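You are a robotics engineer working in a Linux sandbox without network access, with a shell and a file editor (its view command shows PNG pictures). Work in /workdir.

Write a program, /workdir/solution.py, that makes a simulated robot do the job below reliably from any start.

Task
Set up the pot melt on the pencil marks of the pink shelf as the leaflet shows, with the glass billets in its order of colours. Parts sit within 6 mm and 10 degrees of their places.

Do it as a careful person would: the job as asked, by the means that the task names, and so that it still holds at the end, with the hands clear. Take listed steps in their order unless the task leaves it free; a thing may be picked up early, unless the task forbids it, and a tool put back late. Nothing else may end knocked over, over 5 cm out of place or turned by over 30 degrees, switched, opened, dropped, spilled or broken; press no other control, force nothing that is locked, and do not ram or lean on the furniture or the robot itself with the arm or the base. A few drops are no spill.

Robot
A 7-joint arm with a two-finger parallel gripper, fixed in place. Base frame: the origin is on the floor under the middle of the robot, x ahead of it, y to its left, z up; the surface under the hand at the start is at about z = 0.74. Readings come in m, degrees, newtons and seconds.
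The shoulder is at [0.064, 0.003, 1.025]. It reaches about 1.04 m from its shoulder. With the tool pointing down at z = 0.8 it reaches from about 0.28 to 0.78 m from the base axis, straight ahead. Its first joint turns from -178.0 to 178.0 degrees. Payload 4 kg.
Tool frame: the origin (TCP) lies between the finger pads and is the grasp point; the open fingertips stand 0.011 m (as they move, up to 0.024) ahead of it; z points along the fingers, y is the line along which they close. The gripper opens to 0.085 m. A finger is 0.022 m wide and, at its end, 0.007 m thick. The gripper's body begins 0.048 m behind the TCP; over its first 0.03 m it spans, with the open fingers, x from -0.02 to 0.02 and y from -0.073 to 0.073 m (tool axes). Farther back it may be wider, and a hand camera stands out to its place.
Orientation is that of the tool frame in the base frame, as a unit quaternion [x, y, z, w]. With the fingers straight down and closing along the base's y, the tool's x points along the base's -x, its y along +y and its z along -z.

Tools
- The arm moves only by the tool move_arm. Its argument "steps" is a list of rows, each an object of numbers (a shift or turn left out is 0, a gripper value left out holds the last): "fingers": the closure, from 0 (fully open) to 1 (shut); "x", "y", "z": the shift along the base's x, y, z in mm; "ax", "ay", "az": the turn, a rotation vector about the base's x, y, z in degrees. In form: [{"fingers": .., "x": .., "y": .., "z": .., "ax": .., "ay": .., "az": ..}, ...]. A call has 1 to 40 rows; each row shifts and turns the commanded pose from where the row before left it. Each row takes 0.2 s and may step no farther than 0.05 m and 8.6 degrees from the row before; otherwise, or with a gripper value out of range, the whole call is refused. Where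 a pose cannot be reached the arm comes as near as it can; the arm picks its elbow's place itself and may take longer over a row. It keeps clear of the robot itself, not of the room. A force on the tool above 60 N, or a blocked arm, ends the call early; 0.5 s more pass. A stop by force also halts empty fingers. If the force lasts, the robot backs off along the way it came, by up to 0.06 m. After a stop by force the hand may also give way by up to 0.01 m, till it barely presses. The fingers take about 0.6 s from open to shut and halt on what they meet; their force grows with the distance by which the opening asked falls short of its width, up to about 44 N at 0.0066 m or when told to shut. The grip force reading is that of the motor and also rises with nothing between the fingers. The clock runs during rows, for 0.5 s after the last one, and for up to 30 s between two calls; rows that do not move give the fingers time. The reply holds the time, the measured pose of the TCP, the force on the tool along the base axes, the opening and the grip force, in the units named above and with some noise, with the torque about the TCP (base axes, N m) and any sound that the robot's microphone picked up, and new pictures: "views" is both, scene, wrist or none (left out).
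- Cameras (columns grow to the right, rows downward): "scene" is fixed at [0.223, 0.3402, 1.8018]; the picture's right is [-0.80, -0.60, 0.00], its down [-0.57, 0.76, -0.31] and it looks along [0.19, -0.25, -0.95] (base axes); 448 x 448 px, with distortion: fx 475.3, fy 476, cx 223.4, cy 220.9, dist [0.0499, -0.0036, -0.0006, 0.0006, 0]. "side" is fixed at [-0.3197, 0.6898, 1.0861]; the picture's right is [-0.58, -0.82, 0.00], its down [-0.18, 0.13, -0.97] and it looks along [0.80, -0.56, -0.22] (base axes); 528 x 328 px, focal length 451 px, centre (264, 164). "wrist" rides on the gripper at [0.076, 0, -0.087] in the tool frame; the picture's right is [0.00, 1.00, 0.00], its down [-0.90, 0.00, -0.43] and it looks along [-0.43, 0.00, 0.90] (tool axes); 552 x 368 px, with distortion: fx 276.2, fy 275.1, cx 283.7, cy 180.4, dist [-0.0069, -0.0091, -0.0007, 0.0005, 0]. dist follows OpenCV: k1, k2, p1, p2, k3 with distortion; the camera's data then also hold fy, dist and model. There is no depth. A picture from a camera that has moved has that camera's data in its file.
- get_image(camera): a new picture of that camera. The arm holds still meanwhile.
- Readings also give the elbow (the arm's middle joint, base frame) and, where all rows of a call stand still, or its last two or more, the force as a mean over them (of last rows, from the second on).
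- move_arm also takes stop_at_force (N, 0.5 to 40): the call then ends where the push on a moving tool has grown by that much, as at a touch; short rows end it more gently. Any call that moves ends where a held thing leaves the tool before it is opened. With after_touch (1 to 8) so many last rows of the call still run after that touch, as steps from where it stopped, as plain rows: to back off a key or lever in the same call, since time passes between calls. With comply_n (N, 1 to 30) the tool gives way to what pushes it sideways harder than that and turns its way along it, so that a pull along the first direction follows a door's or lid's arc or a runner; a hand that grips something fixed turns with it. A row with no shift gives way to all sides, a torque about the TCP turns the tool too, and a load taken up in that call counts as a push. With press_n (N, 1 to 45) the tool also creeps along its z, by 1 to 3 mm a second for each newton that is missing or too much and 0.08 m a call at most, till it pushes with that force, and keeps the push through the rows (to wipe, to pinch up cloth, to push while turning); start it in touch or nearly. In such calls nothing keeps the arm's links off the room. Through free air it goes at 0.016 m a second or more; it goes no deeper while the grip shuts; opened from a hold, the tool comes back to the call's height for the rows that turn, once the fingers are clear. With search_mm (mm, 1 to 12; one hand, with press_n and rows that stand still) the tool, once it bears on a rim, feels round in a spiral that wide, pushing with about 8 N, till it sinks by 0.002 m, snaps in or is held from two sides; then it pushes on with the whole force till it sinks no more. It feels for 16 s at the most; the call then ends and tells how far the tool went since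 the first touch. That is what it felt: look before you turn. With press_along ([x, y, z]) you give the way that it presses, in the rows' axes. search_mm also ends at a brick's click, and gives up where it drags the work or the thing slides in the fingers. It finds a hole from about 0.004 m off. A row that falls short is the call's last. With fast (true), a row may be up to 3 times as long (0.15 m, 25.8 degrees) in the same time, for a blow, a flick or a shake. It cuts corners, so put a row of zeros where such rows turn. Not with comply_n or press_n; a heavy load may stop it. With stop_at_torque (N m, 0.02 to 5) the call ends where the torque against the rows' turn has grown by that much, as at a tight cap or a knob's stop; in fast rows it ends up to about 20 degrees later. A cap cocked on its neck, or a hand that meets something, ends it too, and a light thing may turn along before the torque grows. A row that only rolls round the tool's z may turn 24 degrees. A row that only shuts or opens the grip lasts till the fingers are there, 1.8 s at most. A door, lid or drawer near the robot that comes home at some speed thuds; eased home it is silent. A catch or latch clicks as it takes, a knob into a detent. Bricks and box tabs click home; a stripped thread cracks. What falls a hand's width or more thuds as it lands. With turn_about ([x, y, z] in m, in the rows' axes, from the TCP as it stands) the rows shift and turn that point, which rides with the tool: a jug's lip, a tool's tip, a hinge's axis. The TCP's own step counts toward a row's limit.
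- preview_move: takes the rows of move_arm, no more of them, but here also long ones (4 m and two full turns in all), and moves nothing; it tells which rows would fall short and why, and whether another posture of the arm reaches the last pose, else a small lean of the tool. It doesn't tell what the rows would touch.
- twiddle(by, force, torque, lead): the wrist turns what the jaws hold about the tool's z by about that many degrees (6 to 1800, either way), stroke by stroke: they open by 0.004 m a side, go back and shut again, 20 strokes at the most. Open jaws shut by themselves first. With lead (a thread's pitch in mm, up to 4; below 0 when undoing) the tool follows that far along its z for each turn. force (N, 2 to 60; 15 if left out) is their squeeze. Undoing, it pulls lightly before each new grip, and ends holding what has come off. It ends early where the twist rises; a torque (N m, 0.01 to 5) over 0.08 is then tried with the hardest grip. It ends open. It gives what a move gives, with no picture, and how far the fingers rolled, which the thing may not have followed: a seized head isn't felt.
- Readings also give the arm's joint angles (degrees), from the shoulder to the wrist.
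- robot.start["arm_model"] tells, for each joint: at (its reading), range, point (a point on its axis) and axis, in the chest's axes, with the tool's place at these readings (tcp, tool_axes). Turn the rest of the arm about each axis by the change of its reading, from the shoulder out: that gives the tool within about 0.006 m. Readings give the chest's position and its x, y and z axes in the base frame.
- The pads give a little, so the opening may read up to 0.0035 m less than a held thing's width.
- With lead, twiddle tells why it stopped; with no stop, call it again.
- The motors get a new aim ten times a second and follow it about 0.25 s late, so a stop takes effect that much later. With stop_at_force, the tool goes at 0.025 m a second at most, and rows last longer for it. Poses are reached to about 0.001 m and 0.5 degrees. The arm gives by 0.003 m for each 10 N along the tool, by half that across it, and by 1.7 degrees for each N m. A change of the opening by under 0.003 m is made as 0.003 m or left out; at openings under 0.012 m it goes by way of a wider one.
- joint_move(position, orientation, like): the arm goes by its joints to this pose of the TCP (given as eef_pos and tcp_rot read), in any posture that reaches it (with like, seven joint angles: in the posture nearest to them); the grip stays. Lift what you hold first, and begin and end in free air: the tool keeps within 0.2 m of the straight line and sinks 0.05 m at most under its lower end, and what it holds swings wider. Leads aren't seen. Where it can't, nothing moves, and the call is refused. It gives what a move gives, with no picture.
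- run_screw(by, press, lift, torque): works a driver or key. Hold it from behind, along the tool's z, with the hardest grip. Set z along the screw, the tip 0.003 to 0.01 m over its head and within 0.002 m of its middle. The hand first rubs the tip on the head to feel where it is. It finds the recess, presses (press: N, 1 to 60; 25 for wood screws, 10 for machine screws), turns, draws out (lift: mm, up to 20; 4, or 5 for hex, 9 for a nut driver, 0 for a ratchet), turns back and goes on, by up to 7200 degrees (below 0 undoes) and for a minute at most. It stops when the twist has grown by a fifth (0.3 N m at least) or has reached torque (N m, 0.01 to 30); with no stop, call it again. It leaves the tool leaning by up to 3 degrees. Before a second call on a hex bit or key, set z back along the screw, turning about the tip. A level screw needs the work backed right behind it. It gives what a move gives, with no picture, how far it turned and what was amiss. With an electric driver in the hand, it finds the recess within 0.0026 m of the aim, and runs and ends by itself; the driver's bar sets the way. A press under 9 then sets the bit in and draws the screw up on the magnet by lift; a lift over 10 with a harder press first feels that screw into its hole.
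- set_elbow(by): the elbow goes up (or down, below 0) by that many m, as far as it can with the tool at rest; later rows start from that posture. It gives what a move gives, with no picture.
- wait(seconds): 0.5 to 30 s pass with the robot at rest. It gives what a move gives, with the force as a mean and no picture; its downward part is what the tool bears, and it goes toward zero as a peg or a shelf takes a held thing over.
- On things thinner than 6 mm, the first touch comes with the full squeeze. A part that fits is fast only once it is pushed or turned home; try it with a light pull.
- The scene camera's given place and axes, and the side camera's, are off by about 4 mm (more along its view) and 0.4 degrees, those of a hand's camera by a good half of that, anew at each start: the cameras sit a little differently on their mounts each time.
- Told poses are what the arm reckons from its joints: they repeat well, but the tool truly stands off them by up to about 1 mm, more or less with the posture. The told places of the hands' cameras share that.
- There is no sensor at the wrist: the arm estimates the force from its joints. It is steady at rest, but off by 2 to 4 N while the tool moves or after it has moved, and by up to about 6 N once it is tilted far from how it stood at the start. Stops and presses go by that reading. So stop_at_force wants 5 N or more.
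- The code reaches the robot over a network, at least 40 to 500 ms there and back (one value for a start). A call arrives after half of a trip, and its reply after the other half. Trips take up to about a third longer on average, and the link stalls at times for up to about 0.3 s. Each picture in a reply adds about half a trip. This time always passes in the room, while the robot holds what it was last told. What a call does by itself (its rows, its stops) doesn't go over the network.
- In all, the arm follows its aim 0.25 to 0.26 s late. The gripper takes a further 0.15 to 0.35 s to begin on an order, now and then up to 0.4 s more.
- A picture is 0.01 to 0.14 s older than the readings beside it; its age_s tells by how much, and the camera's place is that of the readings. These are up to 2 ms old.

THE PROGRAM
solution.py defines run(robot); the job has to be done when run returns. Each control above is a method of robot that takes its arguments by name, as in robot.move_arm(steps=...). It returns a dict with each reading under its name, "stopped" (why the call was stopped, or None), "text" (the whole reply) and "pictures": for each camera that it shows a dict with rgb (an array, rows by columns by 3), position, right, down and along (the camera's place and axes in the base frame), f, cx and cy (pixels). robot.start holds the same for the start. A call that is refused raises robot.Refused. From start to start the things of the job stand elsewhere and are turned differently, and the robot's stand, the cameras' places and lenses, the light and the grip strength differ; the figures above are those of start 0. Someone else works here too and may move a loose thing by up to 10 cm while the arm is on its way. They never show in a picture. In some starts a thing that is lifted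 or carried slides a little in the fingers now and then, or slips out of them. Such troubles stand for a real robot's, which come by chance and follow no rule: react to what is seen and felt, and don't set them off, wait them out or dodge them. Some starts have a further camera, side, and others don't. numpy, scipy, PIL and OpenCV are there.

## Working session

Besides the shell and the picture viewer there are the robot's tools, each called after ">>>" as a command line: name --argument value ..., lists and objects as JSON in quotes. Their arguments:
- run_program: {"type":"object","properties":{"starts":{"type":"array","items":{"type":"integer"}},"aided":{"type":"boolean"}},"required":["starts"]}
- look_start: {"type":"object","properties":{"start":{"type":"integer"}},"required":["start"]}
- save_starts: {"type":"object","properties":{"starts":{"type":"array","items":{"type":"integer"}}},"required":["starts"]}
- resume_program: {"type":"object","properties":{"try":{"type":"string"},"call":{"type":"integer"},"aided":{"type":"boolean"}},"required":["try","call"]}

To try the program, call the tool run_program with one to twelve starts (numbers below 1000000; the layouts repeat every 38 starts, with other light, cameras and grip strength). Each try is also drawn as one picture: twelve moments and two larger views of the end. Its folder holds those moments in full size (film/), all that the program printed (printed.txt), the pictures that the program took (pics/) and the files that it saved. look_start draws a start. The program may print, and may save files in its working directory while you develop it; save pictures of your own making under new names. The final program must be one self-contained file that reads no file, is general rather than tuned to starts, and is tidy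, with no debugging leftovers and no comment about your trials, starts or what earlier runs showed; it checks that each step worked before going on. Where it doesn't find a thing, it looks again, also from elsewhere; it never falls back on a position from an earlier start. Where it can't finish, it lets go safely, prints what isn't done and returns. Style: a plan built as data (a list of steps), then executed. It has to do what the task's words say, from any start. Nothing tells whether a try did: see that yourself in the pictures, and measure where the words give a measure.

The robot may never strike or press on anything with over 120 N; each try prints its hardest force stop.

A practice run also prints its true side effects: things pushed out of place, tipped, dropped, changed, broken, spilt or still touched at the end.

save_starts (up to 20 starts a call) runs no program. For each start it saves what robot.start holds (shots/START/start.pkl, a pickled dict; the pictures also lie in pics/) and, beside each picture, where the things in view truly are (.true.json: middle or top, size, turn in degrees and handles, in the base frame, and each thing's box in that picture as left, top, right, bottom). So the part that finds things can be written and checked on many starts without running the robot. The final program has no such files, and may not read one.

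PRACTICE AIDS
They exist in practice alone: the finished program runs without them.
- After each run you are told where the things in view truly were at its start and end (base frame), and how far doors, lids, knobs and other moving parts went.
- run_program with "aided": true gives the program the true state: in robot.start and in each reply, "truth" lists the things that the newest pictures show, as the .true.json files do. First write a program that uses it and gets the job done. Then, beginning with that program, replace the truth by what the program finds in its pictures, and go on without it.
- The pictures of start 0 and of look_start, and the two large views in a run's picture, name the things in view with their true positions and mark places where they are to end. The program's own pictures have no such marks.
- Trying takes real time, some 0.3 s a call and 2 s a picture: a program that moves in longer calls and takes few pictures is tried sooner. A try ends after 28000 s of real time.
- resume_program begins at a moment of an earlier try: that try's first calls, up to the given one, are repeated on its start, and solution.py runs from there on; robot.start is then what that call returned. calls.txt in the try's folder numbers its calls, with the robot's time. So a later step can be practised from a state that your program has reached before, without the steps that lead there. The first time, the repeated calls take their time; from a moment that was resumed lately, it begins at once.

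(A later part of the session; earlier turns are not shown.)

```bash
cd /workdir && ls -la . src dev && wc -l src/*.py && cat src/a_model.py
```

```text
.:
total 64
drwxr-xr-x  9 agent agent  4096 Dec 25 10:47 .
drwxr-xr-x 22 root  root   4096 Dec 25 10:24 ..
drwxr-xr-x  2 agent agent  4096 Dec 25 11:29 dev
drwxr-xr-x  2 agent agent  4096 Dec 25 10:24 pics
drwxr-xr-x 15 agent agent  4096 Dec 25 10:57 runs
drwxr-xr-x 42 agent agent  4096 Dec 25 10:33 shots
-rw-r--r--  1 agent agent 28027 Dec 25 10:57 solution.py
drwxr-xr-x  2 agent agent  4096 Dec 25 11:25 src
drwxr-xr-x  3 agent agent  4096 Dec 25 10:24 start0
drwxr-xr-x  2 agent agent  4096 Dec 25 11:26 v

dev:
total 2864
drwxr-xr-x 2 agent agent    4096 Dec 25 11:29 .
drwxr-xr-x 9 agent agent    4096 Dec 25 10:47 ..
-rw-r--r-- 1 agent agent 2800874 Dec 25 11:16 col.pkl
-rw-r--r-- 1 agent agent   14711 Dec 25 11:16 col.txt
-rw-r--r-- 1 agent agent    2202 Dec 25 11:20 lib.py
-rw-r--r-- 1 agent agent     618 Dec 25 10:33 mont.py
-rw-r--r-- 1 agent agent   18150 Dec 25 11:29 o0.pkl
-rw-r--r-- 1 agent agent   14662 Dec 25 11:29 o1.pkl
-rw-r--r-- 1 agent agent    2638 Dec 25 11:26 o1.txt
-rw-r--r-- 1 agent agent     501 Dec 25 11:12 show.py
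-rw-r--r-- 1 agent agent     772 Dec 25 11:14 t1.py
-rw-r--r-- 1 agent agent    1881 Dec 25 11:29 t10.py
-rw-r--r-- 1 agent agent     829 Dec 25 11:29 t11.py
-rw-r--r-- 1 agent agent    1616 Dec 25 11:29 t12.py
-rw-r--r-- 1 agent agent     301 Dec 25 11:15 t2.py
-rw-r--r-- 1 agent agent    2007 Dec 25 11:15 t3.py
-rw-r--r-- 1 agent agent     683 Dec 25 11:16 t4.py
-rw-r--r-- 1 agent agent     930 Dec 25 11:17 t5.py
-rw-r--r-- 1 agent agent    1395 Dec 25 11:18 t6.py
-rw-r--r-- 1 agent agent    2502 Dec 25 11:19 t7.py
-rw-r--r-- 1 agent agent    2050 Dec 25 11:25 t8.py
-rw-r--r-- 1 agent agent    1352 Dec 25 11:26 t9.py
-rw-r--r-- 1 agent agent     732 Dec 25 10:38 truth.py

src:
total 72
drwxr-xr-x 2 agent agent  4096 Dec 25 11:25 .
drwxr-xr-x 9 agent agent  4096 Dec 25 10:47 ..
-rw-r--r-- 1 agent agent  9274 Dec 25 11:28 a_model.py
-rw-r--r-- 1 agent agent 11413 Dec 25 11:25 b_find.py
-rw-r--r-- 1 agent agent 12450 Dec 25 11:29 b_fit.py
-rw-r--r-- 1 agent agent  9376 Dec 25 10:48 c_arm.py
-rw-r--r-- 1 agent agent  9817 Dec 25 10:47 d_aided.py
  253 src/a_model.py
  210 src/b_find.py
  247 src/b_fit.py
  194 src/c_arm.py
  169 src/d_aided.py
 1073 total
"""Set up a pot melt on the pencil marks of the pink shelf, as its leaflet shows.

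The parts are found by fitting their known shapes to pictures from the wrist camera.
The job is a list of steps (build_plan); Job.execute works through it, and looks at
each part again after it has been set down. Lengths are in m, angles in radians.
"""
import itertools
from dataclasses import dataclass
from functools import lru_cache

import cv2
import numpy as np
from scipy.optimize import linear_sum_assignment
from scipy.spatial import Delaunay
from scipy.spatial.transform import Rotation

TABLE_Z = 0.74
STAND_RADIUS, WORK_RADIUS = 0.2, 1.1
UP = np.array([0.0, 0.0, 1.0])
DEG = np.pi / 180


class Setback(Exception):
    """An action did not work out; the job looks again and retries."""


# ---------------------------------------------------------------- the parts and the plan

@dataclass(frozen=True)
class Shape:
    name: str
    size: tuple
    colour: str
    count: int = 1
    grip_depth: float = 0.0   # how far below its top the fingertips go
    wall: float = 0.0         # wall thickness of a ring; 0 for a box
    wells: tuple = ()         # places of the square wells along its x

    @property
    def half(self):
        return np.array(self.size) / 2


WELL_WIDTH, WELL_DEPTH = 0.022, 0.023
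MARK_RADIUS, MARK_WIDTH = 0.066, 0.029
MARKS = [(x, y) for y in (-0.078, 0.078) for x in (-0.060, 0.060)]
LEAFLET_LEAN = 30 * DEG
PLAN_VIEW, PLAN_SCALE = (0.101, -0.115, 0.005), 0.3   # the leaflet's picture "from above"

SHELF = Shape("shelf", (0.230, 0.230, 0.014), "pink")
LEAFLET = Shape("leaflet", (0.421, 0.321, 0.010), "white")
RING = Shape("steel ring", (0.130, 0.130, 0.025), "steel", 1, 0.020, wall=0.003)
LINER = Shape("fibre liner", (0.122, 0.122, 0.038), "white", 1, 0.0105, wall=0.004)
PROP = Shape("prop", (0.025, 0.025, 0.050), "tan", 4, 0.028)
BAR = Shape("bridge bar", (0.020, 0.185, 0.012), "tan", 2, 0.010)
CRUCIBLE = Shape("crucible", (0.148, 0.038, 0.030), "clay", 1, 0.023,
                 wells=(-0.042, -0.014, 0.014, 0.042))
BILLETS = {colour: Shape(colour + " billet", (0.018, 0.018, 0.048), colour, 1, 0.019)
           for colour in ("red", "teal", "white", "yellow")}
PARTS = [CRUCIBLE, BAR, LINER, RING, PROP, *BILLETS.values()]


@dataclass(eq=False)
class Thing:
    shape: Shape
    pose: np.ndarray


@dataclass(eq=False)
class Step:
    label: str
    shape: Shape
    place: tuple              # middle of its underside, from the middle of the shelf's top
    socket: "Step" = None     # the step whose part it goes into
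    part: Thing = None        # the thing that has been set there


def build_plan(colours):
    """The leaflet's steps; colours are the billets' from left to right."""
    ring = Step("ring on the circle", RING, (0, 0, 0))
    plan = [ring, Step("liner in the ring", LINER, (0, 0, 0), ring)]
    plan += [Step(f"prop on square {n}", PROP, (x, y, 0)) for n, (x, y) in enumerate(MARKS, 1)]
    level = PROP.size[2]
    plan += [Step(f"bar {n} on its props", BAR, (x, 0, level))
             for n, (x, _) in enumerate(MARKS[:2], 1)]
    level += BAR.size[2]
    crucible = Step("crucible across the bars", CRUCIBLE, (0, 0, level))
    level += CRUCIBLE.size[2] - WELL_DEPTH
    wells = list(zip(colours, CRUCIBLE.wells))
    return plan + [crucible] + [
        Step(f"{colour} billet in its well", BILLETS[colour], (x, 0, level), crucible)
        for colour, x in reversed(wells)]


# ---------------------------------------------------------------- geometry

def turn(vector):
    return Rotation.from_rotvec(vector).as_matrix()


def turn_vector(matrix):
    return Rotation.from_matrix(matrix[:3, :3]).as_rotvec()


def frame(position=(0, 0, 0), axes=np.eye(3)):
    pose = np.eye(4)
    pose[:3, :3], pose[:3, 3] = axes, position
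    return pose


def moved(pose, shift):
    return frame(pose[:3, 3] + shift, pose[:3, :3])


def apply(pose, points):
    return points @ pose[:3, :3].T + pose[:3, 3]


def local(pose, points):
    return (points - pose[:3, 3]) @ pose[:3, :3]


def unit(vectors):
    return vectors / np.maximum(np.linalg.norm(vectors, axis=-1, keepdims=True), 1e-12)


def wrap(angle):
    return (angle + np.pi) % (2 * np.pi) - np.pi


def apart(a, b):
    """Distance and angle between two poses."""
    cosine = (np.trace(a[:3, :3].T @ b[:3, :3]) - 1) / 2
    return np.linalg.norm(a[:3, 3] - b[:3, 3]), np.arccos(np.clip(cosine, -1, 1))


@lru_cache(None)
def symmetries(shape):
    """The turns that leave a shape looking the same."""
    if shape.wall:
        return [frame(axes=turn(UP * a * DEG) @ flip) for a in range(0, 360, 10)
                for flip in (np.eye(3), np.diag([1.0, -1.0, -1.0]))]
    turns = np.rint(Rotation.create_group("O").as_matrix())
    return [frame(axes=r) for r in turns
            if np.allclose(np.abs(r) @ shape.half, shape.half) and (r[2, 2] > 0 or not shape.wells)]


def misfit(shape, pose, goal):
    """Distance and angle between two poses of a shape, but for its symmetries."""
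    return min((apart(pose @ s, goal) for s in symmetries(shape)), key=lambda m: m[1])


def half_height(shape, pose):
    if shape.wall:
        return shape.half[0] * np.hypot(*pose[2, :2]) + shape.half[2] * abs(pose[2, 2])
    return np.abs(pose[2, :3]) @ shape.half


def box_distance(excess):
    return np.linalg.norm(np.maximum(excess, 0), axis=-1) + np.minimum(excess.max(axis=-1), 0)


def distance(thing, points):
    """Signed distance of points from a thing's surface."""
    shape, p = thing.shape, local(thing.pose, points)
    if shape is LEAFLET:   # with the stand behind the board
        return box_distance(np.abs(p + (0, 0, 0.1)) - shape.half - (0, 0, 0.1))
    if shape.wall:
        radial = np.abs(np.hypot(p[..., 0], p[..., 1]) - shape.half[0] + shape.wall / 2)
        return box_distance(np.stack([radial - shape.wall / 2, np.abs(p[..., 2]) - shape.half[2]], -1))
    result = box_distance(np.abs(p) - shape.half)
    for x in shape.wells:
        well = np.abs(p - (x, 0, shape.half[2])) - (WELL_WIDTH / 2, WELL_WIDTH / 2, WELL_DEPTH)
        result = np.maximum(result, -box_distance(well))
    return result


def clearance(points, things, limit=0.05):
    """The least distance from the points to any of the things, up to the limit."""
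    low, high = points.min(axis=0), points.max(axis=0)
    for thing in things:
        centre = thing.pose[:3, 3]
        extent = np.abs(thing.pose[:3, :3]) @ thing.shape.half + limit
        if thing.shape is LEAFLET:
            extent = extent + (0.15, 0.15, 0)
        if np.all(centre + extent > low) and np.all(centre - extent < high):
            near = points[np.all(np.abs(points - centre) < extent, axis=1)]
            if len(near):
                limit = min(limit, distance(thing, near).min())
                if limit <= 0:
                    break
    return limit


def box_surface(low, high, spacing):
    ticks = [np.linspace(a, b, int(np.ceil((b - a) / spacing)) + 1) for a, b in zip(low, high)]
    points = np.stack(np.meshgrid(*ticks), -1).reshape(-1, 3)
    return points[np.any(np.isclose(points, low) | np.isclose(points, high), axis=1)]


def circle(count):
    angles = np.arange(count) * 2 * np.pi / count
    return np.stack([np.cos(angles), np.sin(angles), np.zeros(count)], -1)


@lru_cache(None)
def surface(shape):
    if shape.wall:
        return np.concatenate([circle(48) * shape.half[0] + UP * z * shape.half[2] for z in (-1, 0, 1)])
    return box_surface(-shape.half, shape.half, 0.01)


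# ---------------------------------------------------------------- the hand

FULL_GAP = 0.085
PAD_HALF_WIDTH = 0.011


def tip_reach(gap):
    """How far the fingertips stand ahead of the TCP; they swing on links."""
    return np.sqrt(0.0567 ** 2 - (gap / 2 - 0.0052) ** 2) - 0.0326


def finger_boxes(gap):
    """Pads, finger backs and links as boxes (low, high corner) in the tool frame."""
    y, z = gap / 2, tip_reach(gap)
    one = [((-PAD_HALF_WIDTH, y, z - 0.038), (PAD_HALF_WIDTH, y + 0.007, z)),
           ((-0.009, y + 0.007, z - 0.040), (0.009, y + 0.0135, z - 0.005)),
           ((-0.014, y + 0.001, z - 0.058), (0.014, y + 0.022, z - 0.038)),
           ((-0.012, y + 0.020, z - 0.062), (0.012, y + 0.036, z - 0.042)),
           ((-0.020, min(y, 0.012), -0.048), (0.020, max(y + 0.030, 0.056), z - 0.056))]
    return one + [((lo[0], -hi[1], lo[2]), (hi[0], -lo[1], hi[2])) for lo, hi in one]


def link_corners(gap):
    """Corners round the outer link of the finger on the tool's +y side."""
    y, z = gap / 2, tip_reach(gap)
    return np.array([(x, *yz) for x in (-0.014, 0.014) for yz in (
        (y + 0.020, z - 0.041), (y + 0.034, z - 0.042), (0.072, -0.068), (0.060, -0.080), (0.030, -0.060))])


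HAND_BOXES = [((-0.020, -0.073, -0.100), (0.020, 0.073, -0.048)),    # body with the knuckles
              ((-0.054, -0.020, -0.124), (-0.020, 0.020, -0.084)),   # plug
              ((0.040, -0.046, -0.165), (0.100, 0.046, -0.084)),     # camera
              ((-0.044, -0.044, -0.355), (0.044, 0.044, -0.100))]    # wrist


@lru_cache(None)
def hand_points(gap):
    return np.concatenate([box_surface(lo, hi, 0.007) for lo, hi in finger_boxes(gap)]
                          + [box_surface(lo, hi, 0.02) for lo, hi in HAND_BOXES])
```

```bash
cd /workdir && cat src/b_fit.py
```

```text
# ---------------------------------------------------------------- fitting shapes to pictures

class View:
    """A picture from the wrist camera; mount corrects the camera's told pose."""

    def __init__(self, picture, tool, gap, mount):
        axes = np.stack([picture[key] for key in ("right", "down", "along")], 1)
        self.told = frame(picture["position"], Rotation.from_matrix(axes).as_matrix())
        self.pose = self.told @ mount
        self.focal = np.array([picture["f"], picture.get("fy", picture["f"])])
        self.centre = np.array([picture["cx"], picture["cy"]])
        self.dist = np.array(picture.get("dist", np.zeros(5)), float)
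        self.image = cv2.GaussianBlur(picture["rgb"].astype(np.float32), (0, 0), 0.7)
        self.size = np.array(self.image.shape[1::-1])
        self.grain = np.median(np.linalg.norm(self.image[:, 1:] - self.image[:, :-1], axis=2)) / np.sqrt(3)
        self.tool, self.gap = tool, gap
        hand = np.zeros(self.image.shape[:2], np.uint8)
        for low, high in finger_boxes(gap):
            self.paint(hand, apply(tool, box_surface(low, high, 1.0)))
        for side in (1, -1):
            self.paint(hand, apply(tool, link_corners(gap) * (1, side, 1)))
        self.hand = cv2.dilate(hand, np.ones((5, 5), np.uint8))

    @property
    def eye(self):
        return self.pose[:3, 3]

    def through_lens(self, slopes):
        x, y = slopes[..., 0], slopes[..., 1]
        k1, k2, p1, p2, k3 = self.dist
        r2 = np.minimum(x * x + y * y, 2)
        radial = 1 + r2 * (k1 + r2 * (k2 + r2 * k3))
        return np.stack([x * radial + 2 * p1 * x * y + p2 * (r2 + 2 * x * x),
                         y * radial + 2 * p2 * x * y + p1 * (r2 + 2 * y * y)], -1) * self.focal + self.centre

    def project(self, points):
        p = local(self.pose, points)
        return self.through_lens(np.clip(p[..., :2] / np.maximum(p[..., 2:], 1e-3), -2, 2))

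    def scale(self, point):
        """Pixels for each m at a point."""
        return self.focal[0] / max(local(self.pose, point)[2], 0.05)

    def on_level(self, pixels, height):
        """Where the rays through the pixels come down to a height."""
        slopes = (pixels - self.centre) / self.focal
        for _ in range(3):
            slopes = slopes + (pixels - self.through_lens(slopes)) / self.focal
        rays = np.c_[slopes, np.ones(len(slopes))] @ self.pose[:3, :3].T
        return self.eye + rays * ((height - self.eye[2]) / np.minimum(rays[:, 2], -0.05))[:, None]

    def inside(self, pixels, border=0):
        return np.all((pixels >= border) & (pixels <= self.size - 1 - border), axis=-1)

    def lookup(self, mask, pixels):
        index = np.clip(np.rint(pixels).astype(int), 0, self.size - 1)
        return mask[index[..., 1], index[..., 0]]

    def sample(self, pixels):
        """Colours at an array (rows, columns, 2) of pixel positions."""
        return cv2.remap(self.image, pixels.astype(np.float32), None, cv2.INTER_CUBIC,
                         borderMode=cv2.BORDER_REPLICATE)

    def paint(self, mask, points):
        """Fill the outline of the points into a mask."""
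        cv2.fillConvexPoly(mask, cv2.convexHull(np.rint(self.project(points)).astype(np.int32)), 1)

    def visible(self, points, things, held=False):
        """Which points lie in the picture and are hidden neither by the things nor by the hand."""
        pixels = self.project(points)
        clear = self.inside(pixels, 3)
        covered = self.lookup(self.hand, pixels) > 0
        if held:   # between the pads, only what lies in front of the point hides it
            eye, p = local(self.tool, self.eye), local(self.tool, points)
            covered &= np.any([crosses_box(eye, p, np.subtract(low, 0.0015), np.add(high, 0.0015))
                               for low, high in finger_boxes(self.gap)], 0) \
                | (np.abs(p[:, 1]) > self.gap / 2 + 0.004)
        clear &= ~covered
        for thing in things:
            clear[clear] = ~hides(thing, self.eye, points[clear])
        return clear


def crosses_box(eye, points, low, high):
    rays = points - eye
    rays[np.abs(rays) < 1e-9] = 1e-9
    a, b = (low - eye) / rays, (high - eye) / rays
    return np.maximum(np.minimum(a, b).max(axis=1), 0) < np.minimum(np.maximum(a, b).min(axis=1), 1)


def hides(thing, eye, points, skin=2e-4):
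    """Whether the thing lies between the eye and each of the points."""
    shape, eye, points = thing.shape, local(thing.pose, eye), local(thing.pose, points)
    half = shape.half - skin
    if not shape.wall:
        return crosses_box(eye, points, -half, half)
    rays = points - eye
    ends = (np.array([[-half[2]], [half[2]]]) - eye[2]) / np.where(np.abs(rays[:, 2]) < 1e-9, 1e-9, rays[:, 2])
    first, last = np.maximum(ends.min(axis=0), 0), np.minimum(ends.max(axis=0), 1)
    nearest = np.clip(-rays[:, :2] @ eye[:2] / np.maximum((rays[:, :2] ** 2).sum(axis=1), 1e-12), first, last)
    radii = [np.linalg.norm(eye[:2] + rays[:, :2] * t[:, None], axis=1) for t in (nearest, first, last)]
    return (first < last) & (radii[0] < half[0]) & (np.maximum(*radii[1:]) > half[0] - shape.wall + 2 * skin)


def segment(a, b, spacing, inset):
    """Points and directions along a line, kept away from its ends."""
    a, b = np.array(a, float), np.array(b, float)
    length = np.linalg.norm(b - a)
    steps = np.linspace(inset, length - inset, max(int(length / spacing), 2))[:, None]
    return np.hstack([a + steps * (b - a) / length, np.tile((b - a) / length, (len(steps), 1))])


def rectangle(centre, half, spacing, inset=0.003):
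    corners = [np.add(centre, (x * half[0], y * half[1], 0)) for x, y in ((-1, -1), (1, -1), (1, 1), (-1, 1))]
    return np.vstack([segment(a, b, spacing, inset) for a, b in zip(corners, corners[1:] + corners[:1])])


def hoop(radius, height, count):
    points = circle(count)
    return np.hstack([points * radius + UP * height, np.cross(UP, points)])


def box_edges(half, spacing, inset):
    edges = [rectangle(UP * z, half, spacing, inset) for z in (half[2], -half[2])]
    return np.vstack(edges + [segment(half * (x, y, -1), half * (x, y, 1), spacing, min(inset, half[2] / 2))
                              for x in (-1, 1) for y in (-1, 1)])


@lru_cache(None)
def contours(shape):
    """Points on a shape's edges and on its drawn lines: rows of position, direction, is-line."""
    half, lines = shape.half, np.zeros((0, 6))
    if shape is SHELF:
        edges = rectangle(UP * half[2], half, 0.012, 0.008)
        lines = np.vstack([hoop(MARK_RADIUS, half[2], 60)] + [
            rectangle((x, y, half[2]), (MARK_WIDTH / 2,) * 2, 0.006, 0.005) for x, y in MARKS])
    elif shape is LEAFLET:
        edges = np.vstack([rectangle(UP * half[2], half, 0.008, 0.008),
                           rectangle(PLAN_VIEW, SHELF.half * PLAN_SCALE, 0.004)])
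    elif shape.wall:
        edges = np.vstack([hoop(half[0] - inward, z, 72) for inward in (0, shape.wall) for z in (half[2], -half[2])])
    else:
        edges = np.vstack([box_edges(half, 0.003 if max(half) < 0.03 else 0.0045, 0.003)] + [
            rectangle((x, 0, half[2]), (WELL_WIDTH / 2,) * 2, 0.005) for x in shape.wells])
    return np.hstack([np.vstack([edges, lines]), (np.arange(len(edges) + len(lines)) >= len(edges))[:, None]])


@dataclass
class Match:
    """Model points and the edges that the picture shows next to them."""
    points: np.ndarray
    slope: np.ndarray         # pixels across the edge for each m that the point moves
    offset: np.ndarray        # pixels from the point to the edge
    weight: np.ndarray        # 0 where there is no edge
    share: float              # how much of the shape's outline is in sight

    def rows(self, pivot):
        """Pixels across the edges for shifts along and turns about the pivot's axes."""
        arms = np.cross(self.points - pivot[:3, 3], self.slope)
        return np.hstack([self.slope @ pivot[:3, :3], arms @ pivot[:3, :3]])

    @property
    def support(self):
        return float(np.mean((self.weight > 0) * np.exp(-(self.offset / 1.2) ** 4))) if len(self.offset) else 0.0


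def match(view, thing, others, reach, held=False):
    """Look up to reach pixels to either side of each visible model point for its edge."""
    model = contours(thing.shape)
    points, along = apply(thing.pose, model[:, :3]), model[:, 3:6] @ thing.pose[:3, :3].T
    facing = ~hides(thing, view.eye, points)
    keep = facing & view.visible(points, others, held)
    if not keep.any():
        return Match(np.zeros((0, 3)), np.zeros((0, 3)), np.zeros(0), np.zeros(0), 0.0)
    points, along, is_line = points[keep], along[keep], model[keep, 6] > 0
    pixels = view.project(points)
    motion = np.stack([(view.project(points + 1e-4 * axis) - pixels) / 1e-4 for axis in np.eye(3)], -1)
    tangent = unit(np.einsum("nij,nj->ni", motion, along))
    normal = tangent[:, ::-1] * (1, -1)
    steps = np.arange(-2 * reach - 5, 2 * reach + 6) / 2
    line = pixels[:, None] + steps[None, :, None] * normal[:, None]
    profile = sum(view.sample(line + side * tangent[:, None]) for side in (-1.2, 0, 1.2)) / 3
    level = profile.mean(axis=2)
    rise = np.linalg.norm(profile[:, 5:-3] - profile[:, 3:-5], axis=2) / np.sqrt(3)
    dip = (np.minimum(level[:, 8:], level[:, :-8]) + (level[:, 8:] + level[:, :-8]) / 2) / 2 - level[:, 4:-4]
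    strength = (np.where(is_line[:, None], dip / 2, rise) - view.grain) / (level[:, 4:-4] + 25)
    left, mid, right = strength[:, :-2], strength[:, 1:-1], strength[:, 2:]
    steps = steps[5:-5]
    peaks = (mid >= left) & (mid > right) & (mid > 0.009)
    merit = peaks * np.minimum(mid, 0.08) * np.exp(-(steps / reach) ** 2 * 1.5)
    best = merit.argmax(axis=1)
    a, b, c = (values[np.arange(len(best)), best] for values in (left, mid, right))
    offset = steps[best] + np.clip((a - c) / np.minimum(a - 2 * b + c, -1e-9), -1, 1) / 4
    weight = (merit.max(axis=1) > 0) * np.clip(b / 0.06, 0, 1)
    return Match(points, np.einsum("ni,nij->nj", normal, motion), offset, weight, keep.sum() / facing.sum())


def solve(matches, rows, spread, so_far, width):
    """One robust least-squares step, with a prior of that spread about the first guess."""
    offset = np.concatenate([m.offset for m in matches])
    weight = np.concatenate([m.weight for m in matches])
    scaled, step = np.vstack(rows) * spread, np.zeros(len(spread))
    pull = so_far / np.maximum(spread, 1e-12)
    for _ in range(4):
        w = weight / (1 + ((offset - scaled @ step) / width) ** 2) ** 2
        step = np.linalg.solve((scaled.T * w) @ scaled + np.eye(len(spread)), (scaled.T * w) @ offset - pull)
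    return step * spread


def nudged(pose, pivot, step):
    return pivot @ frame(step[:3], turn(step[3:])) @ np.linalg.inv(pivot) @ pose


FLAT = np.array([0.02, 0.02, 0, 0, 0, 0.5])
FREE = np.array([0.02, 0.02, 0.005, 0.15, 0.15, 0.5])


def fit(views, thing, others, spread=FLAT, reach=4, pivot=None):
    """The pose near the thing's that fits the pictures best, and its match in the last of them.

    With a pivot the thing is held, and the spread counts along and about the pivot's axes.
    """
    fitted, so_far, held = Thing(thing.shape, thing.pose), np.zeros(6), pivot is not None
    for span in (reach, reach, max(reach // 2, 2), 2, 2):
        found = [match(view, fitted, others, span, held) for view in views]
        centre = pivot if held else frame(fitted.pose[:3, 3])
        step = solve(found, [m.rows(centre) for m in found], spread, so_far, span / 2)
        fitted.pose, so_far = nudged(fitted.pose, centre, step), so_far + step
    return fitted.pose, match(views[-1], fitted, others, 2, held)


def calibrate(views, shelf):
    """Fit the hand camera's mount and the shelf's pose to views of the shelf from several sides."""
    mount, so_far = np.eye(4), np.zeros(12)
    spread = np.r_[FLAT, [0.004] * 3, [0.01] * 3]
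    for span in (9, 9, 5, 3, 2, 2):
        for view in views:
            view.pose = view.told @ mount
        found = [match(view, shelf, [], span) for view in views]
        centre = frame(shelf.pose[:3, 3])
        rows = [np.hstack([m.rows(centre), -m.rows(view.pose)]) for m, view in zip(found, views)]
        step = solve(found, rows, spread, so_far, span / 2)
        shelf.pose, so_far = nudged(shelf.pose, centre, step[:6]), so_far + step
        mount = mount @ frame(step[6:9], turn(step[9:]))
    return mount, min(m.support for m in found)
```

```bash
cd /workdir && cat src/b_find.py
```

```text
# ---------------------------------------------------------------- finding things by their colours

def tints(view):
    """How reddish and how yellowish each pixel is."""
    log = np.log(cv2.GaussianBlur(view.image, (0, 0), 0.8) + 4)
    return log[..., :2] - log[..., 1:]


def table_tint(views):
    """The tint of the slate-grey table, which is the bluest of the large surfaces."""
    values = np.vstack([tints(view)[view.hand == 0] for view in views])
    warmth = values.sum(axis=1)
    return np.median(values[warmth < np.percentile(warmth, 35)], axis=0)


def colour_masks(view, table):
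    red, yellow = np.moveaxis(tints(view) - table, -1, 0)
    level = np.log(view.image.mean(axis=2) + 4)
    lit = level > np.median(level[view.hand == 0]) - 0.9
    return {"table": (red + yellow < 0.055) & (red > -0.1),
            "teal": red < -0.2,
            "red": (red > 0.35) & (yellow < 0.38 * red),
            "clay": (red > 0.3) & (yellow > 0.38 * red) & (yellow < 1.3 * red),
            "yellow": (yellow > 0.55) & (yellow > 2.5 * red),
            "tan": (red > 0.06) & (yellow > np.maximum(0.17, 1.15 * red)) & (yellow < 0.48),
            "pink": (red > 0.09) & (red < 0.25) & (yellow < red),
            "white": (red > -0.01) & (red < 0.09) & (red + yellow > 0.055) & (yellow < 0.17) & lit,
            "rim": cv2.morphologyEx(level, cv2.MORPH_TOPHAT, np.ones((9, 9), np.uint8)) > 0.08}


def reach_of(mask):
    """For each pixel, how far it lies outside the mask."""
    return cv2.distanceTransform((~mask).astype(np.uint8), cv2.DIST_L2, 3)


@lru_cache(None)
def pieces(shape):
    """Convex pieces that make up a shape; of the shelf only the sides, as things may be on its top."""
    corners = box_surface(-shape.half, shape.half, 1.0)
    if shape is SHELF:
        return [corners[corners[:, axis] * side > 0] for axis in (0, 1) for side in (1, -1)]
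    if shape is LEAFLET:   # with its foot
        foot = np.array([(x, -0.06, -0.17) for x in (-0.21, 0.21)])
        return [np.vstack([box_surface(-shape.half, shape.half, 0.05), foot])]
    if shape.wall:
        wall = np.stack([circle(24) * (shape.half[0] - inward) + UP * z * shape.half[2]
                         for inward in (0, shape.wall) for z in (1, -1)], 1)
        return [np.vstack([wall[k - 1], wall[k]]) for k in range(len(wall))]
    return [corners]


def covered(view, things):
    """The pixels that the hand or one of the things takes up."""
    mask = np.zeros_like(view.hand)
    for thing in things:
        for piece in pieces(thing.shape):
            points = apply(thing.pose, piece)
            ahead = points[local(view.pose, points)[:, 2] > 0.02]
            if len(ahead):
                view.paint(mask, ahead)
    return (reach_of(mask > 0) < 3) | (view.hand > 0)


@lru_cache(None)
def attitudes(shape):
    """The ways in which a box rests on a flat top: for each side that it can lie on, its turns."""
    if shape.size[0] == shape.size[1] < shape.size[2]:
        return [[turn(UP * a * DEG) for a in range(0, 90, 15)],
                [turn(UP * a * DEG) @ turn((np.pi / 2, 0, 0)) for a in range(0, 180, 15)]]
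    return [[turn(UP * a * DEG) for a in range(0, 180, 6)]]


@lru_cache(None)
def edge_points(shape):
    """Five points on each edge of a box."""
    return box_edges(np.ones(3), 0.39, 0.1)[:, :3] * shape.half


class Evidence:
    """The pixels of a shape's colour in a view that the hand and the known things do not account for."""

    def __init__(self, view, shape, known):
        self.view, self.shape, self.known = view, shape, known
        self.mask = view.masks["rim" if shape.wall else shape.colour] & ~known
        self.depth = reach_of(~self.mask)
        self.shortfall = np.maximum(reach_of(self.mask | known) - 1, 0)
        ground = view.masks["table"] | view.masks["pink"] | known
        self.surplus = self.depth if shape.wall else np.maximum(np.maximum(self.depth - 3, reach_of(ground) - 8), 0)

    def misses(self, axes, centres, slack):
        """For each centre, how far the shape's inside is off its colour and its outline off the
        patch's border: two arrays of 0 to 1, with NaN for points out of sight."""
        view, shape, middle = self.view, self.shape, centres.mean(axis=0)
        if shape.wall:
            rim, radius = circle(40), shape.half[0] - shape.wall / 2
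            inner, *outer = (rim * (radius + d) + UP * shape.half[2] for d in (0, -0.007, 0.007))
            outer = np.vstack(outer)
        else:
            edges, eye, core = edge_points(shape), (view.eye - middle) @ axes, shape.half - 2e-4
            outer = edges[~crosses_box(eye, 2 * edges - eye, -core, core)]
            inner = np.vstack([outer, 0.7 * outer[::2]])
        for points, excess in ((inner, self.shortfall), (outer, self.surplus)):
            pixels = view.project(centres[:, None] + points @ axes.T)
            miss = np.minimum(view.lookup(excess, pixels) / (1.5 + slack * view.scale(middle)), 1)
            yield np.where(view.lookup(self.known, pixels) | ~view.inside(pixels), np.nan, miss)

    def fill(self, pose):
        """1 if what is in sight of the shape at this pose is just a patch of its colour."""
        return 1 - sum(np.nansum(miss) / max(np.isfinite(miss).sum(), 1)
                       for miss in self.misses(pose[:3, :3], pose[None, :3, 3], 0.0))

    def best(self, turns, centres, slack):
        scores = np.array([1 - sum(np.nan_to_num(miss, nan=0.3).mean(axis=1)
                                   for miss in self.misses(axes, centres, slack)) for axes in turns])
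        i, j = np.unravel_index(scores.argmax(), scores.shape)
        return scores[i, j], frame(centres[j], turns[i])

    def guesses(self, shelf):
        """Things of the shape that would account for a patch of the colour."""
        shape, grid = self.shape, np.array([(x, y, 0) for x in (0, -1, 1) for y in (0, -1, 1)])
        length = min(max(shape.size), 0.04 if shape.wall else 0.2)
        places = self.ring_places if shape.wall else self.board_places if shape is LEAFLET else self.box_places
        for turns, centres in places(shelf):
            score, pose = self.best(turns, centres, length / 12) if len(centres) else (0, None)
            if score < 0.25:
                continue
            for size in () if shape is LEAFLET else (1, 1, 0.5, 0.5, 0.25, 0.25, 0.12):
                turns = [turn(UP * a * size * DEG) @ pose[:3, :3] for a in ((0,) if shape.wall else (0, -4, 4))]
                heading = turn(UP * np.arctan2(pose[1, 0], pose[0, 0]))
                steps = (grid * size * (0.0025 if shape.wall else shape.half / 8)) @ heading.T
                score, pose = self.best(turns, pose[:3, 3] + steps, size * length / 16)
            if score > 0.35:
                yield Thing(shape, pose)
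                if shape is SHELF:   # its marks, unlike its outline, do not repeat at a quarter turn
                    yield Thing(shape, pose @ frame(axes=turn(UP * np.pi / 2)))

    def resting(self, pixels, height, shelf):
        """The points seen at the pixels that are so high above the table or the shelf."""
        points = self.view.on_level(pixels, TABLE_Z + height)
        if shelf:
            raised = self.view.on_level(pixels, TABLE_Z + SHELF.size[2] + height)
            on_shelf = np.abs(local(shelf.pose, raised)[:, :2]).max(axis=1) < SHELF.half[0]
            points[on_shelf] = raised[on_shelf]
        reach = np.hypot(points[:, 0], points[:, 1])
        return points[(reach > STAND_RADIUS) & (reach < WORK_RADIUS)]

    def ring_places(self, shelf):
        """The middles of the circles that most of the pixels lie on."""
        shape, pixels, cell = self.shape, np.argwhere(self.mask)[:, ::-1], 0.005
        rim = self.view.on_level(pixels[::1 + len(pixels) // 6000], TABLE_Z + shape.size[2])
        middles = (rim[:, None, :2] + circle(72)[:, :2] * (shape.half[0] - shape.wall / 2)).reshape(-1, 2)
        ticks = np.arange(-WORK_RADIUS, WORK_RADIUS, cell)
        votes = np.histogram2d(*middles.T, [ticks - cell / 2] * 2)[0]
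        votes = cv2.GaussianBlur(votes, (0, 0), 0.7) - cv2.GaussianBlur(votes, (0, 0), 3)
        for _ in range(4):
            i, j = np.unravel_index(votes.argmax(), votes.shape)
            votes[max(i - 6, 0):i + 7, max(j - 6, 0):j + 7] = 0
            middle = self.view.project(np.array([[ticks[i], ticks[j], TABLE_Z + shape.size[2]]]))
            yield [np.eye(3)], self.resting(middle, shape.size[2], shelf) - UP * shape.half[2]

    def box_places(self, shelf):
        """For each patch of about the right width, places well inside it."""
        count, labels = cv2.connectedComponents((self.depth > 2).astype(np.uint8))
        for label in np.flatnonzero(np.bincount(labels.ravel())[1:] > 20) + 1:
            pixels = np.argwhere(labels == label)[:, ::-1]
            width = sorted(self.shape.size)[1] * self.view.scale(self.view.on_level(pixels, TABLE_Z).mean(axis=0))
            depth = self.view.lookup(self.depth, pixels) / width
            on_grid = np.all(pixels % max(int(width / 7), 2) == 0, axis=1)
            pixels = pixels[on_grid & (depth > min(0.6 * depth.max(), 0.4))]
            for turns in attitudes(self.shape) if 0.3 < depth.max() < 1.7 else ():
                height = half_height(self.shape, frame(axes=turns[0]))
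                yield turns, self.resting(pixels[::1 + len(pixels) // 250], height, shelf)

    def board_places(self, _):
        """Places along each long straight border, taken as the leaflet's lower edge."""
        body = reach_of(self.depth > 4) <= 4
        border = (body & (self.depth < 1.5) & (reach_of(self.known) > 3)).astype(np.uint8)
        lines = cv2.HoughLinesP(border, 1, DEG / 2, 60, minLineLength=80, maxLineGap=40)
        for ends in [] if lines is None else lines.reshape(-1, 2, 2):
            a, b = self.view.on_level(ends, TABLE_Z + 0.005)
            along = unit(b - a) * np.sign(np.cross(a - self.view.eye, a - b)[2])
            axes = np.stack([along, np.cross(UP, along), UP], 1) @ turn((np.pi / 2 - LEAFLET_LEAN, 0, 0))
            middle = (a + b) / 2 + axes @ (0, LEAFLET.half[1], -LEAFLET.half[2])
            if np.linalg.norm(b - a) < 0.5:
                yield [axes], middle + np.arange(-0.16, 0.16, 0.004)[:, None] * along


def merit(thing, evidence, others):
    """How well a thing bears out in all the views that should show it; above 0 is well."""
    total = 0.0
    for seen in evidence:
        found = match(seen.view, thing, others, 2)
        if found.share > 0.25:
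            total += found.share * (found.support + seen.fill(thing.pose) - 1.4)
    return total


def search(views, shapes, things):
    """Further things of the shapes that the views may show, with their merits, best first."""
    shelf = next((t for t in things if t.shape is SHELF), None)
    known, found = [covered(view, things) for view in views], []
    for shape in shapes:
        evidence = [Evidence(view, shape, hidden) for view, hidden in zip(views, known)]
        for seen in evidence:
            for thing in seen.guesses(shelf):
                thing.pose, _ = fit([seen.view], thing, things, reach=4 if shape in PARTS else 8)
                if len(views) > 1:
                    thing.pose, _ = fit(views, thing, things, reach=3)
                found.append((merit(thing, evidence, things), thing))
    return sorted(found, key=lambda entry: -entry[0])
```

```bash
cd /workdir && cat src/c_arm.py
```

```text
# ---------------------------------------------------------------- the arm

TOOL_DOWN = np.diag([1.0, -1.0, -1.0])


class Arm:
    """Moves the tool to poses, and knows which of them the elbow-up posture reaches."""

    def __init__(self, robot):
        self.robot, self.reading = robot, robot.start
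        model = robot.start["arm_model"]
        points = np.array(model["point"])
        self.shoulder = np.r_[points[0, :2], points[1, 2]] + robot.start["chest position"]
        self.upper = np.linalg.norm(points[3] - points[1])
        self.fore = np.linalg.norm(points[5] - points[3])
        self.hand = np.linalg.norm(model["tcp"] - points[5])

    @property
    def pose(self):
        return frame(self.reading["eef_pos"], Rotation.from_quat(self.reading["tcp_rot"]).as_matrix())

    @property
    def gap(self):
        return self.reading["finger_gap"]

    def joints(self, pose):
        """Joint angles (2, 4, 5, 6 and 7) for a tool pose, or None out of reach."""
        offset = pose[:3, 3] - self.hand * pose[:3, 2] - self.shoulder
        length, a, b = np.linalg.norm(offset), self.upper, self.fore
        if not a - b < length < a + b:
            return None
        outward = unit(offset * (1, 1, 0))
        lift = np.arccos(offset[2] / length) - np.arccos((a * a + length ** 2 - b * b) / (2 * a * length))
        elbow = np.arccos((length ** 2 - a * a - b * b) / (2 * a * b))
        forearm = outward * np.sin(lift + elbow) + UP * np.cos(lift + elbow)
        below = outward * np.cos(lift + elbow) - UP * np.sin(lift + elbow)
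        x, y, z = pose[:3, :3].T
        return np.array([lift, elbow, np.arctan2(z @ np.cross(UP, outward), z @ below),
                         np.arccos(np.clip(z @ forearm, -1, 1)), np.arctan2(forearm @ y, forearm @ x)])

    def strain(self, pose):
        """0 for an easy pose, 1 at the end of what the joints should be asked for."""
        joints = self.joints(pose)
        if joints is None:
            return np.inf
        _, elbow, swivel, bend, roll = joints / DEG
        return max(0.0, (35 - elbow) / 21, (elbow - 130) / 11, (abs(swivel) - 60) / 30,
                   (25 - bend) / 13, (bend - 98) / 14, (abs(roll) - 100) / 55)

    def within_reach(self, pose):
        """The pose, shifted toward or away from the shoulder if the elbow needs that."""
        offset = pose[:3, 3] - self.hand * pose[:3, 2] - self.shoulder
        spans = [np.sqrt(max(self.upper ** 2 + self.fore ** 2 - offset[2] ** 2
                             + 2 * self.upper * self.fore * np.cos(elbow * DEG), 0)) for elbow in (139, 17)]
        radius = np.hypot(*offset[:2])
        return moved(pose, unit(offset * (1, 1, 0)) * (np.clip(radius, *spans) - radius))

    def polar(self, pose):
        """A pose as bearing, radius, height, lean (outward, sideways) and roll."""
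        offset = pose[:3, 3] - self.shoulder
        bearing = np.arctan2(offset[1], offset[0])
        axes = turn(-UP * bearing) @ pose[:3, :3]
        lean = unit(axes[:2, 2]) * np.arccos(np.clip(-axes[2, 2], -1, 1))
        x = turn((-lean[1], lean[0], 0)) @ axes[:, 0]
        return np.array([bearing, np.hypot(*offset[:2]), pose[2, 3], *lean, np.arctan2(x[1], x[0])])

    def from_polar(self, bearing, radius, height, outward=0.0, sideways=0.0, roll=0.0):
        about = turn(UP * bearing)
        return frame(self.shoulder * (1, 1, 0) + about @ (radius, 0, height),
                     about @ turn((sideways, -outward, 0)) @ turn(UP * roll) @ TOOL_DOWN)

    def route(self, goal, height, radius):
        """Poses that rise to a height, swing round inside a radius and come down at the goal."""
        ends = [self.polar(self.pose), self.polar(goal)]
        raised = [np.r_[e[:2], max(e[2], height), e[3:]] for e in ends]
        inside = [np.r_[e[0], min(e[1], radius), e[2:]] for e in raised]
        corners = [ends[0], raised[0], inside[0], inside[1], raised[1], ends[1]]
        poses = []
        for a, b in zip(corners, corners[1:]):
            change = np.abs(b - a) / (0.04 / max(a[1], b[1]), 0.04, 0.04, 0.13, 0.13, 0.13)
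            count = int(np.ceil(np.linalg.norm(change) - 1e-6))
            poses += [self.within_reach(self.from_polar(*(a + (b - a) * (k + 1) / count))) for k in range(count)]
        return poses[:-1] + [goal]

    def rows(self, poses, stride):
        rows, last = [], self.pose
        for pose in poses:
            shift, angles = pose[:3, 3] - last[:3, 3], turn_vector(pose @ np.linalg.inv(last)) / DEG
            count = int(np.ceil(max(np.linalg.norm(shift) / stride, np.linalg.norm(angles) / 8.4, 1e-6)))
            values = np.r_[shift * 1000, angles] / count
            rows += [dict(zip(("x", "y", "z", "ax", "ay", "az"), map(float, values)))] * count
            last = pose
        return rows

    def send(self, rows, **options):
        """Run the rows; False if they were stopped."""
        for first in range(0, len(rows), 40):
            self.reading = self.robot.move_arm(steps=rows[first:first + 40], **options)
            if self.reading["stopped"]:
                return False
        return True

    def can_follow(self, poses):
        rows = self.rows(poses[(len(poses) - 1) % 3::3], 1.0)
        return True

    def follow(self, poses, gap=None):
        rows = self.rows(poses, 0.049)
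        if gap is not None:
            rows[0] = dict(rows[0], fingers=1 - gap / FULL_GAP)
        if not self.send(rows + [{}]):
            raise Setback("the move was stopped: " + self.reading["stopped"])
        off, angle = apart(self.pose, poses[-1])
        if off > 0.008 or angle > 3 * DEG:
            raise Setback("the arm fell short of its goal")

    def settle(self, goal):
        """Go straight to a pose nearby, and take out what is left over."""
        for _ in range(3):
            off, angle = apart(self.pose, goal)
            if off < 0.0005 and angle < 0.35 * DEG:
                break
            self.follow([goal])

    def feel(self, goal, stride, force=6):
        """Go straight to a pose, but stop at a touch; True if nothing was touched."""
        return self.send(self.rows([goal], stride), stop_at_force=force)

    def grip(self, gap):
        self.send([{"fingers": float(np.clip(1 - gap / FULL_GAP, 0, 1))}])

    def unwind(self, pose):
        """Take the elbow-up posture, high above the table."""
        lift, elbow, _, bend, _ = self.joints(pose) / DEG
        like = [self.polar(pose)[0] / DEG, lift, 0, elbow, 0, bend, 0]
        self.reading = self.robot.joint_move(
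            position=pose[:3, 3].tolist(), like=[float(q) for q in like],
            orientation=Rotation.from_matrix(pose[:3, :3]).as_quat().tolist())

    def picture(self, camera="wrist"):
        return self.robot.get_image(camera=camera)["pictures"][camera]


# ---------------------------------------------------------------- choosing grips

@dataclass
class Grip:
    tool: np.ndarray          # the tool's pose at the part
    width: float              # of the part between the pads
    gap: float                # the opening on the way down
    cost: float
    hold: np.ndarray          # the part's pose in the tool frame once the pads have squared it


def grip_sites(thing):
    """Places to pinch: (point, closing direction, width, cost)."""
    shape, pose = thing.shape, thing.pose
    if shape.wall:
        for direction in circle(24) @ pose[:3, :3].T:
            point = pose[:3, 3] + direction * (shape.half[0] - shape.wall / 2)
            yield point, direction, shape.wall, 0.0
        return
    length = int(np.argmax(shape.size))
    spare = shape.half[length] - 0.012
    offsets = [0.0] if abs(pose[2, length]) > 0.7 else spare * np.array([0, 0.25, -0.25, 0.5, -0.5, 0.8, -0.8])
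    for axis in range(3):
        if axis != length and abs(pose[2, axis]) < 0.72:
            for offset in offsets:
                yield pose[:3, 3] + pose[:3, length] * offset, pose[:3, axis], shape.size[axis], abs(offset) * 60


def grips(thing, pitches):
    """Ways to take a thing, leaning about the closing line (pitch) or a little across it (roll)."""
    shape = thing.shape
    height = half_height(shape, thing.pose)
    rolls = (0,) if shape.wall else (0, 5, -5, 10, -10)
    for point, across, width, cost in grip_sites(thing):
        down = unit(across * across[2] - UP)
        rise = np.min(shape.half / np.maximum(np.abs(down @ thing.pose[:3, :3]), 1e-6))
        depth = min(shape.grip_depth, 2 * min(rise, height) - 0.002)
        middle = point - down * (rise - depth / 2)
        for sign, pitch, roll in itertools.product((1, -1), pitches, rolls):
            z = turn(across * pitch * DEG) @ down
            square = np.stack([np.cross(sign * across, z), sign * across, z], 1)
            position = middle + z * (depth / 2 - tip_reach(width))
            corner = depth / 2 * np.cos(pitch * DEG) + PAD_HALF_WIDTH * abs(np.sin(pitch * DEG))
            position -= down * max(corner - depth / 2, 0)
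            lean = turn(np.cross(across, down) * roll * DEG)
            lift = UP * (width / 2 + 0.012) * abs(np.sin(roll * DEG)) * (depth > 2 * height - 0.005)
            tool = frame(middle + lean @ (position - middle) + lift, lean @ square)
            hold = np.linalg.inv(frame(position + lift, square)) @ thing.pose
            yield Grip(tool, width, 0.0, cost + abs(pitch) / 12 + abs(roll) / 2, hold)
```

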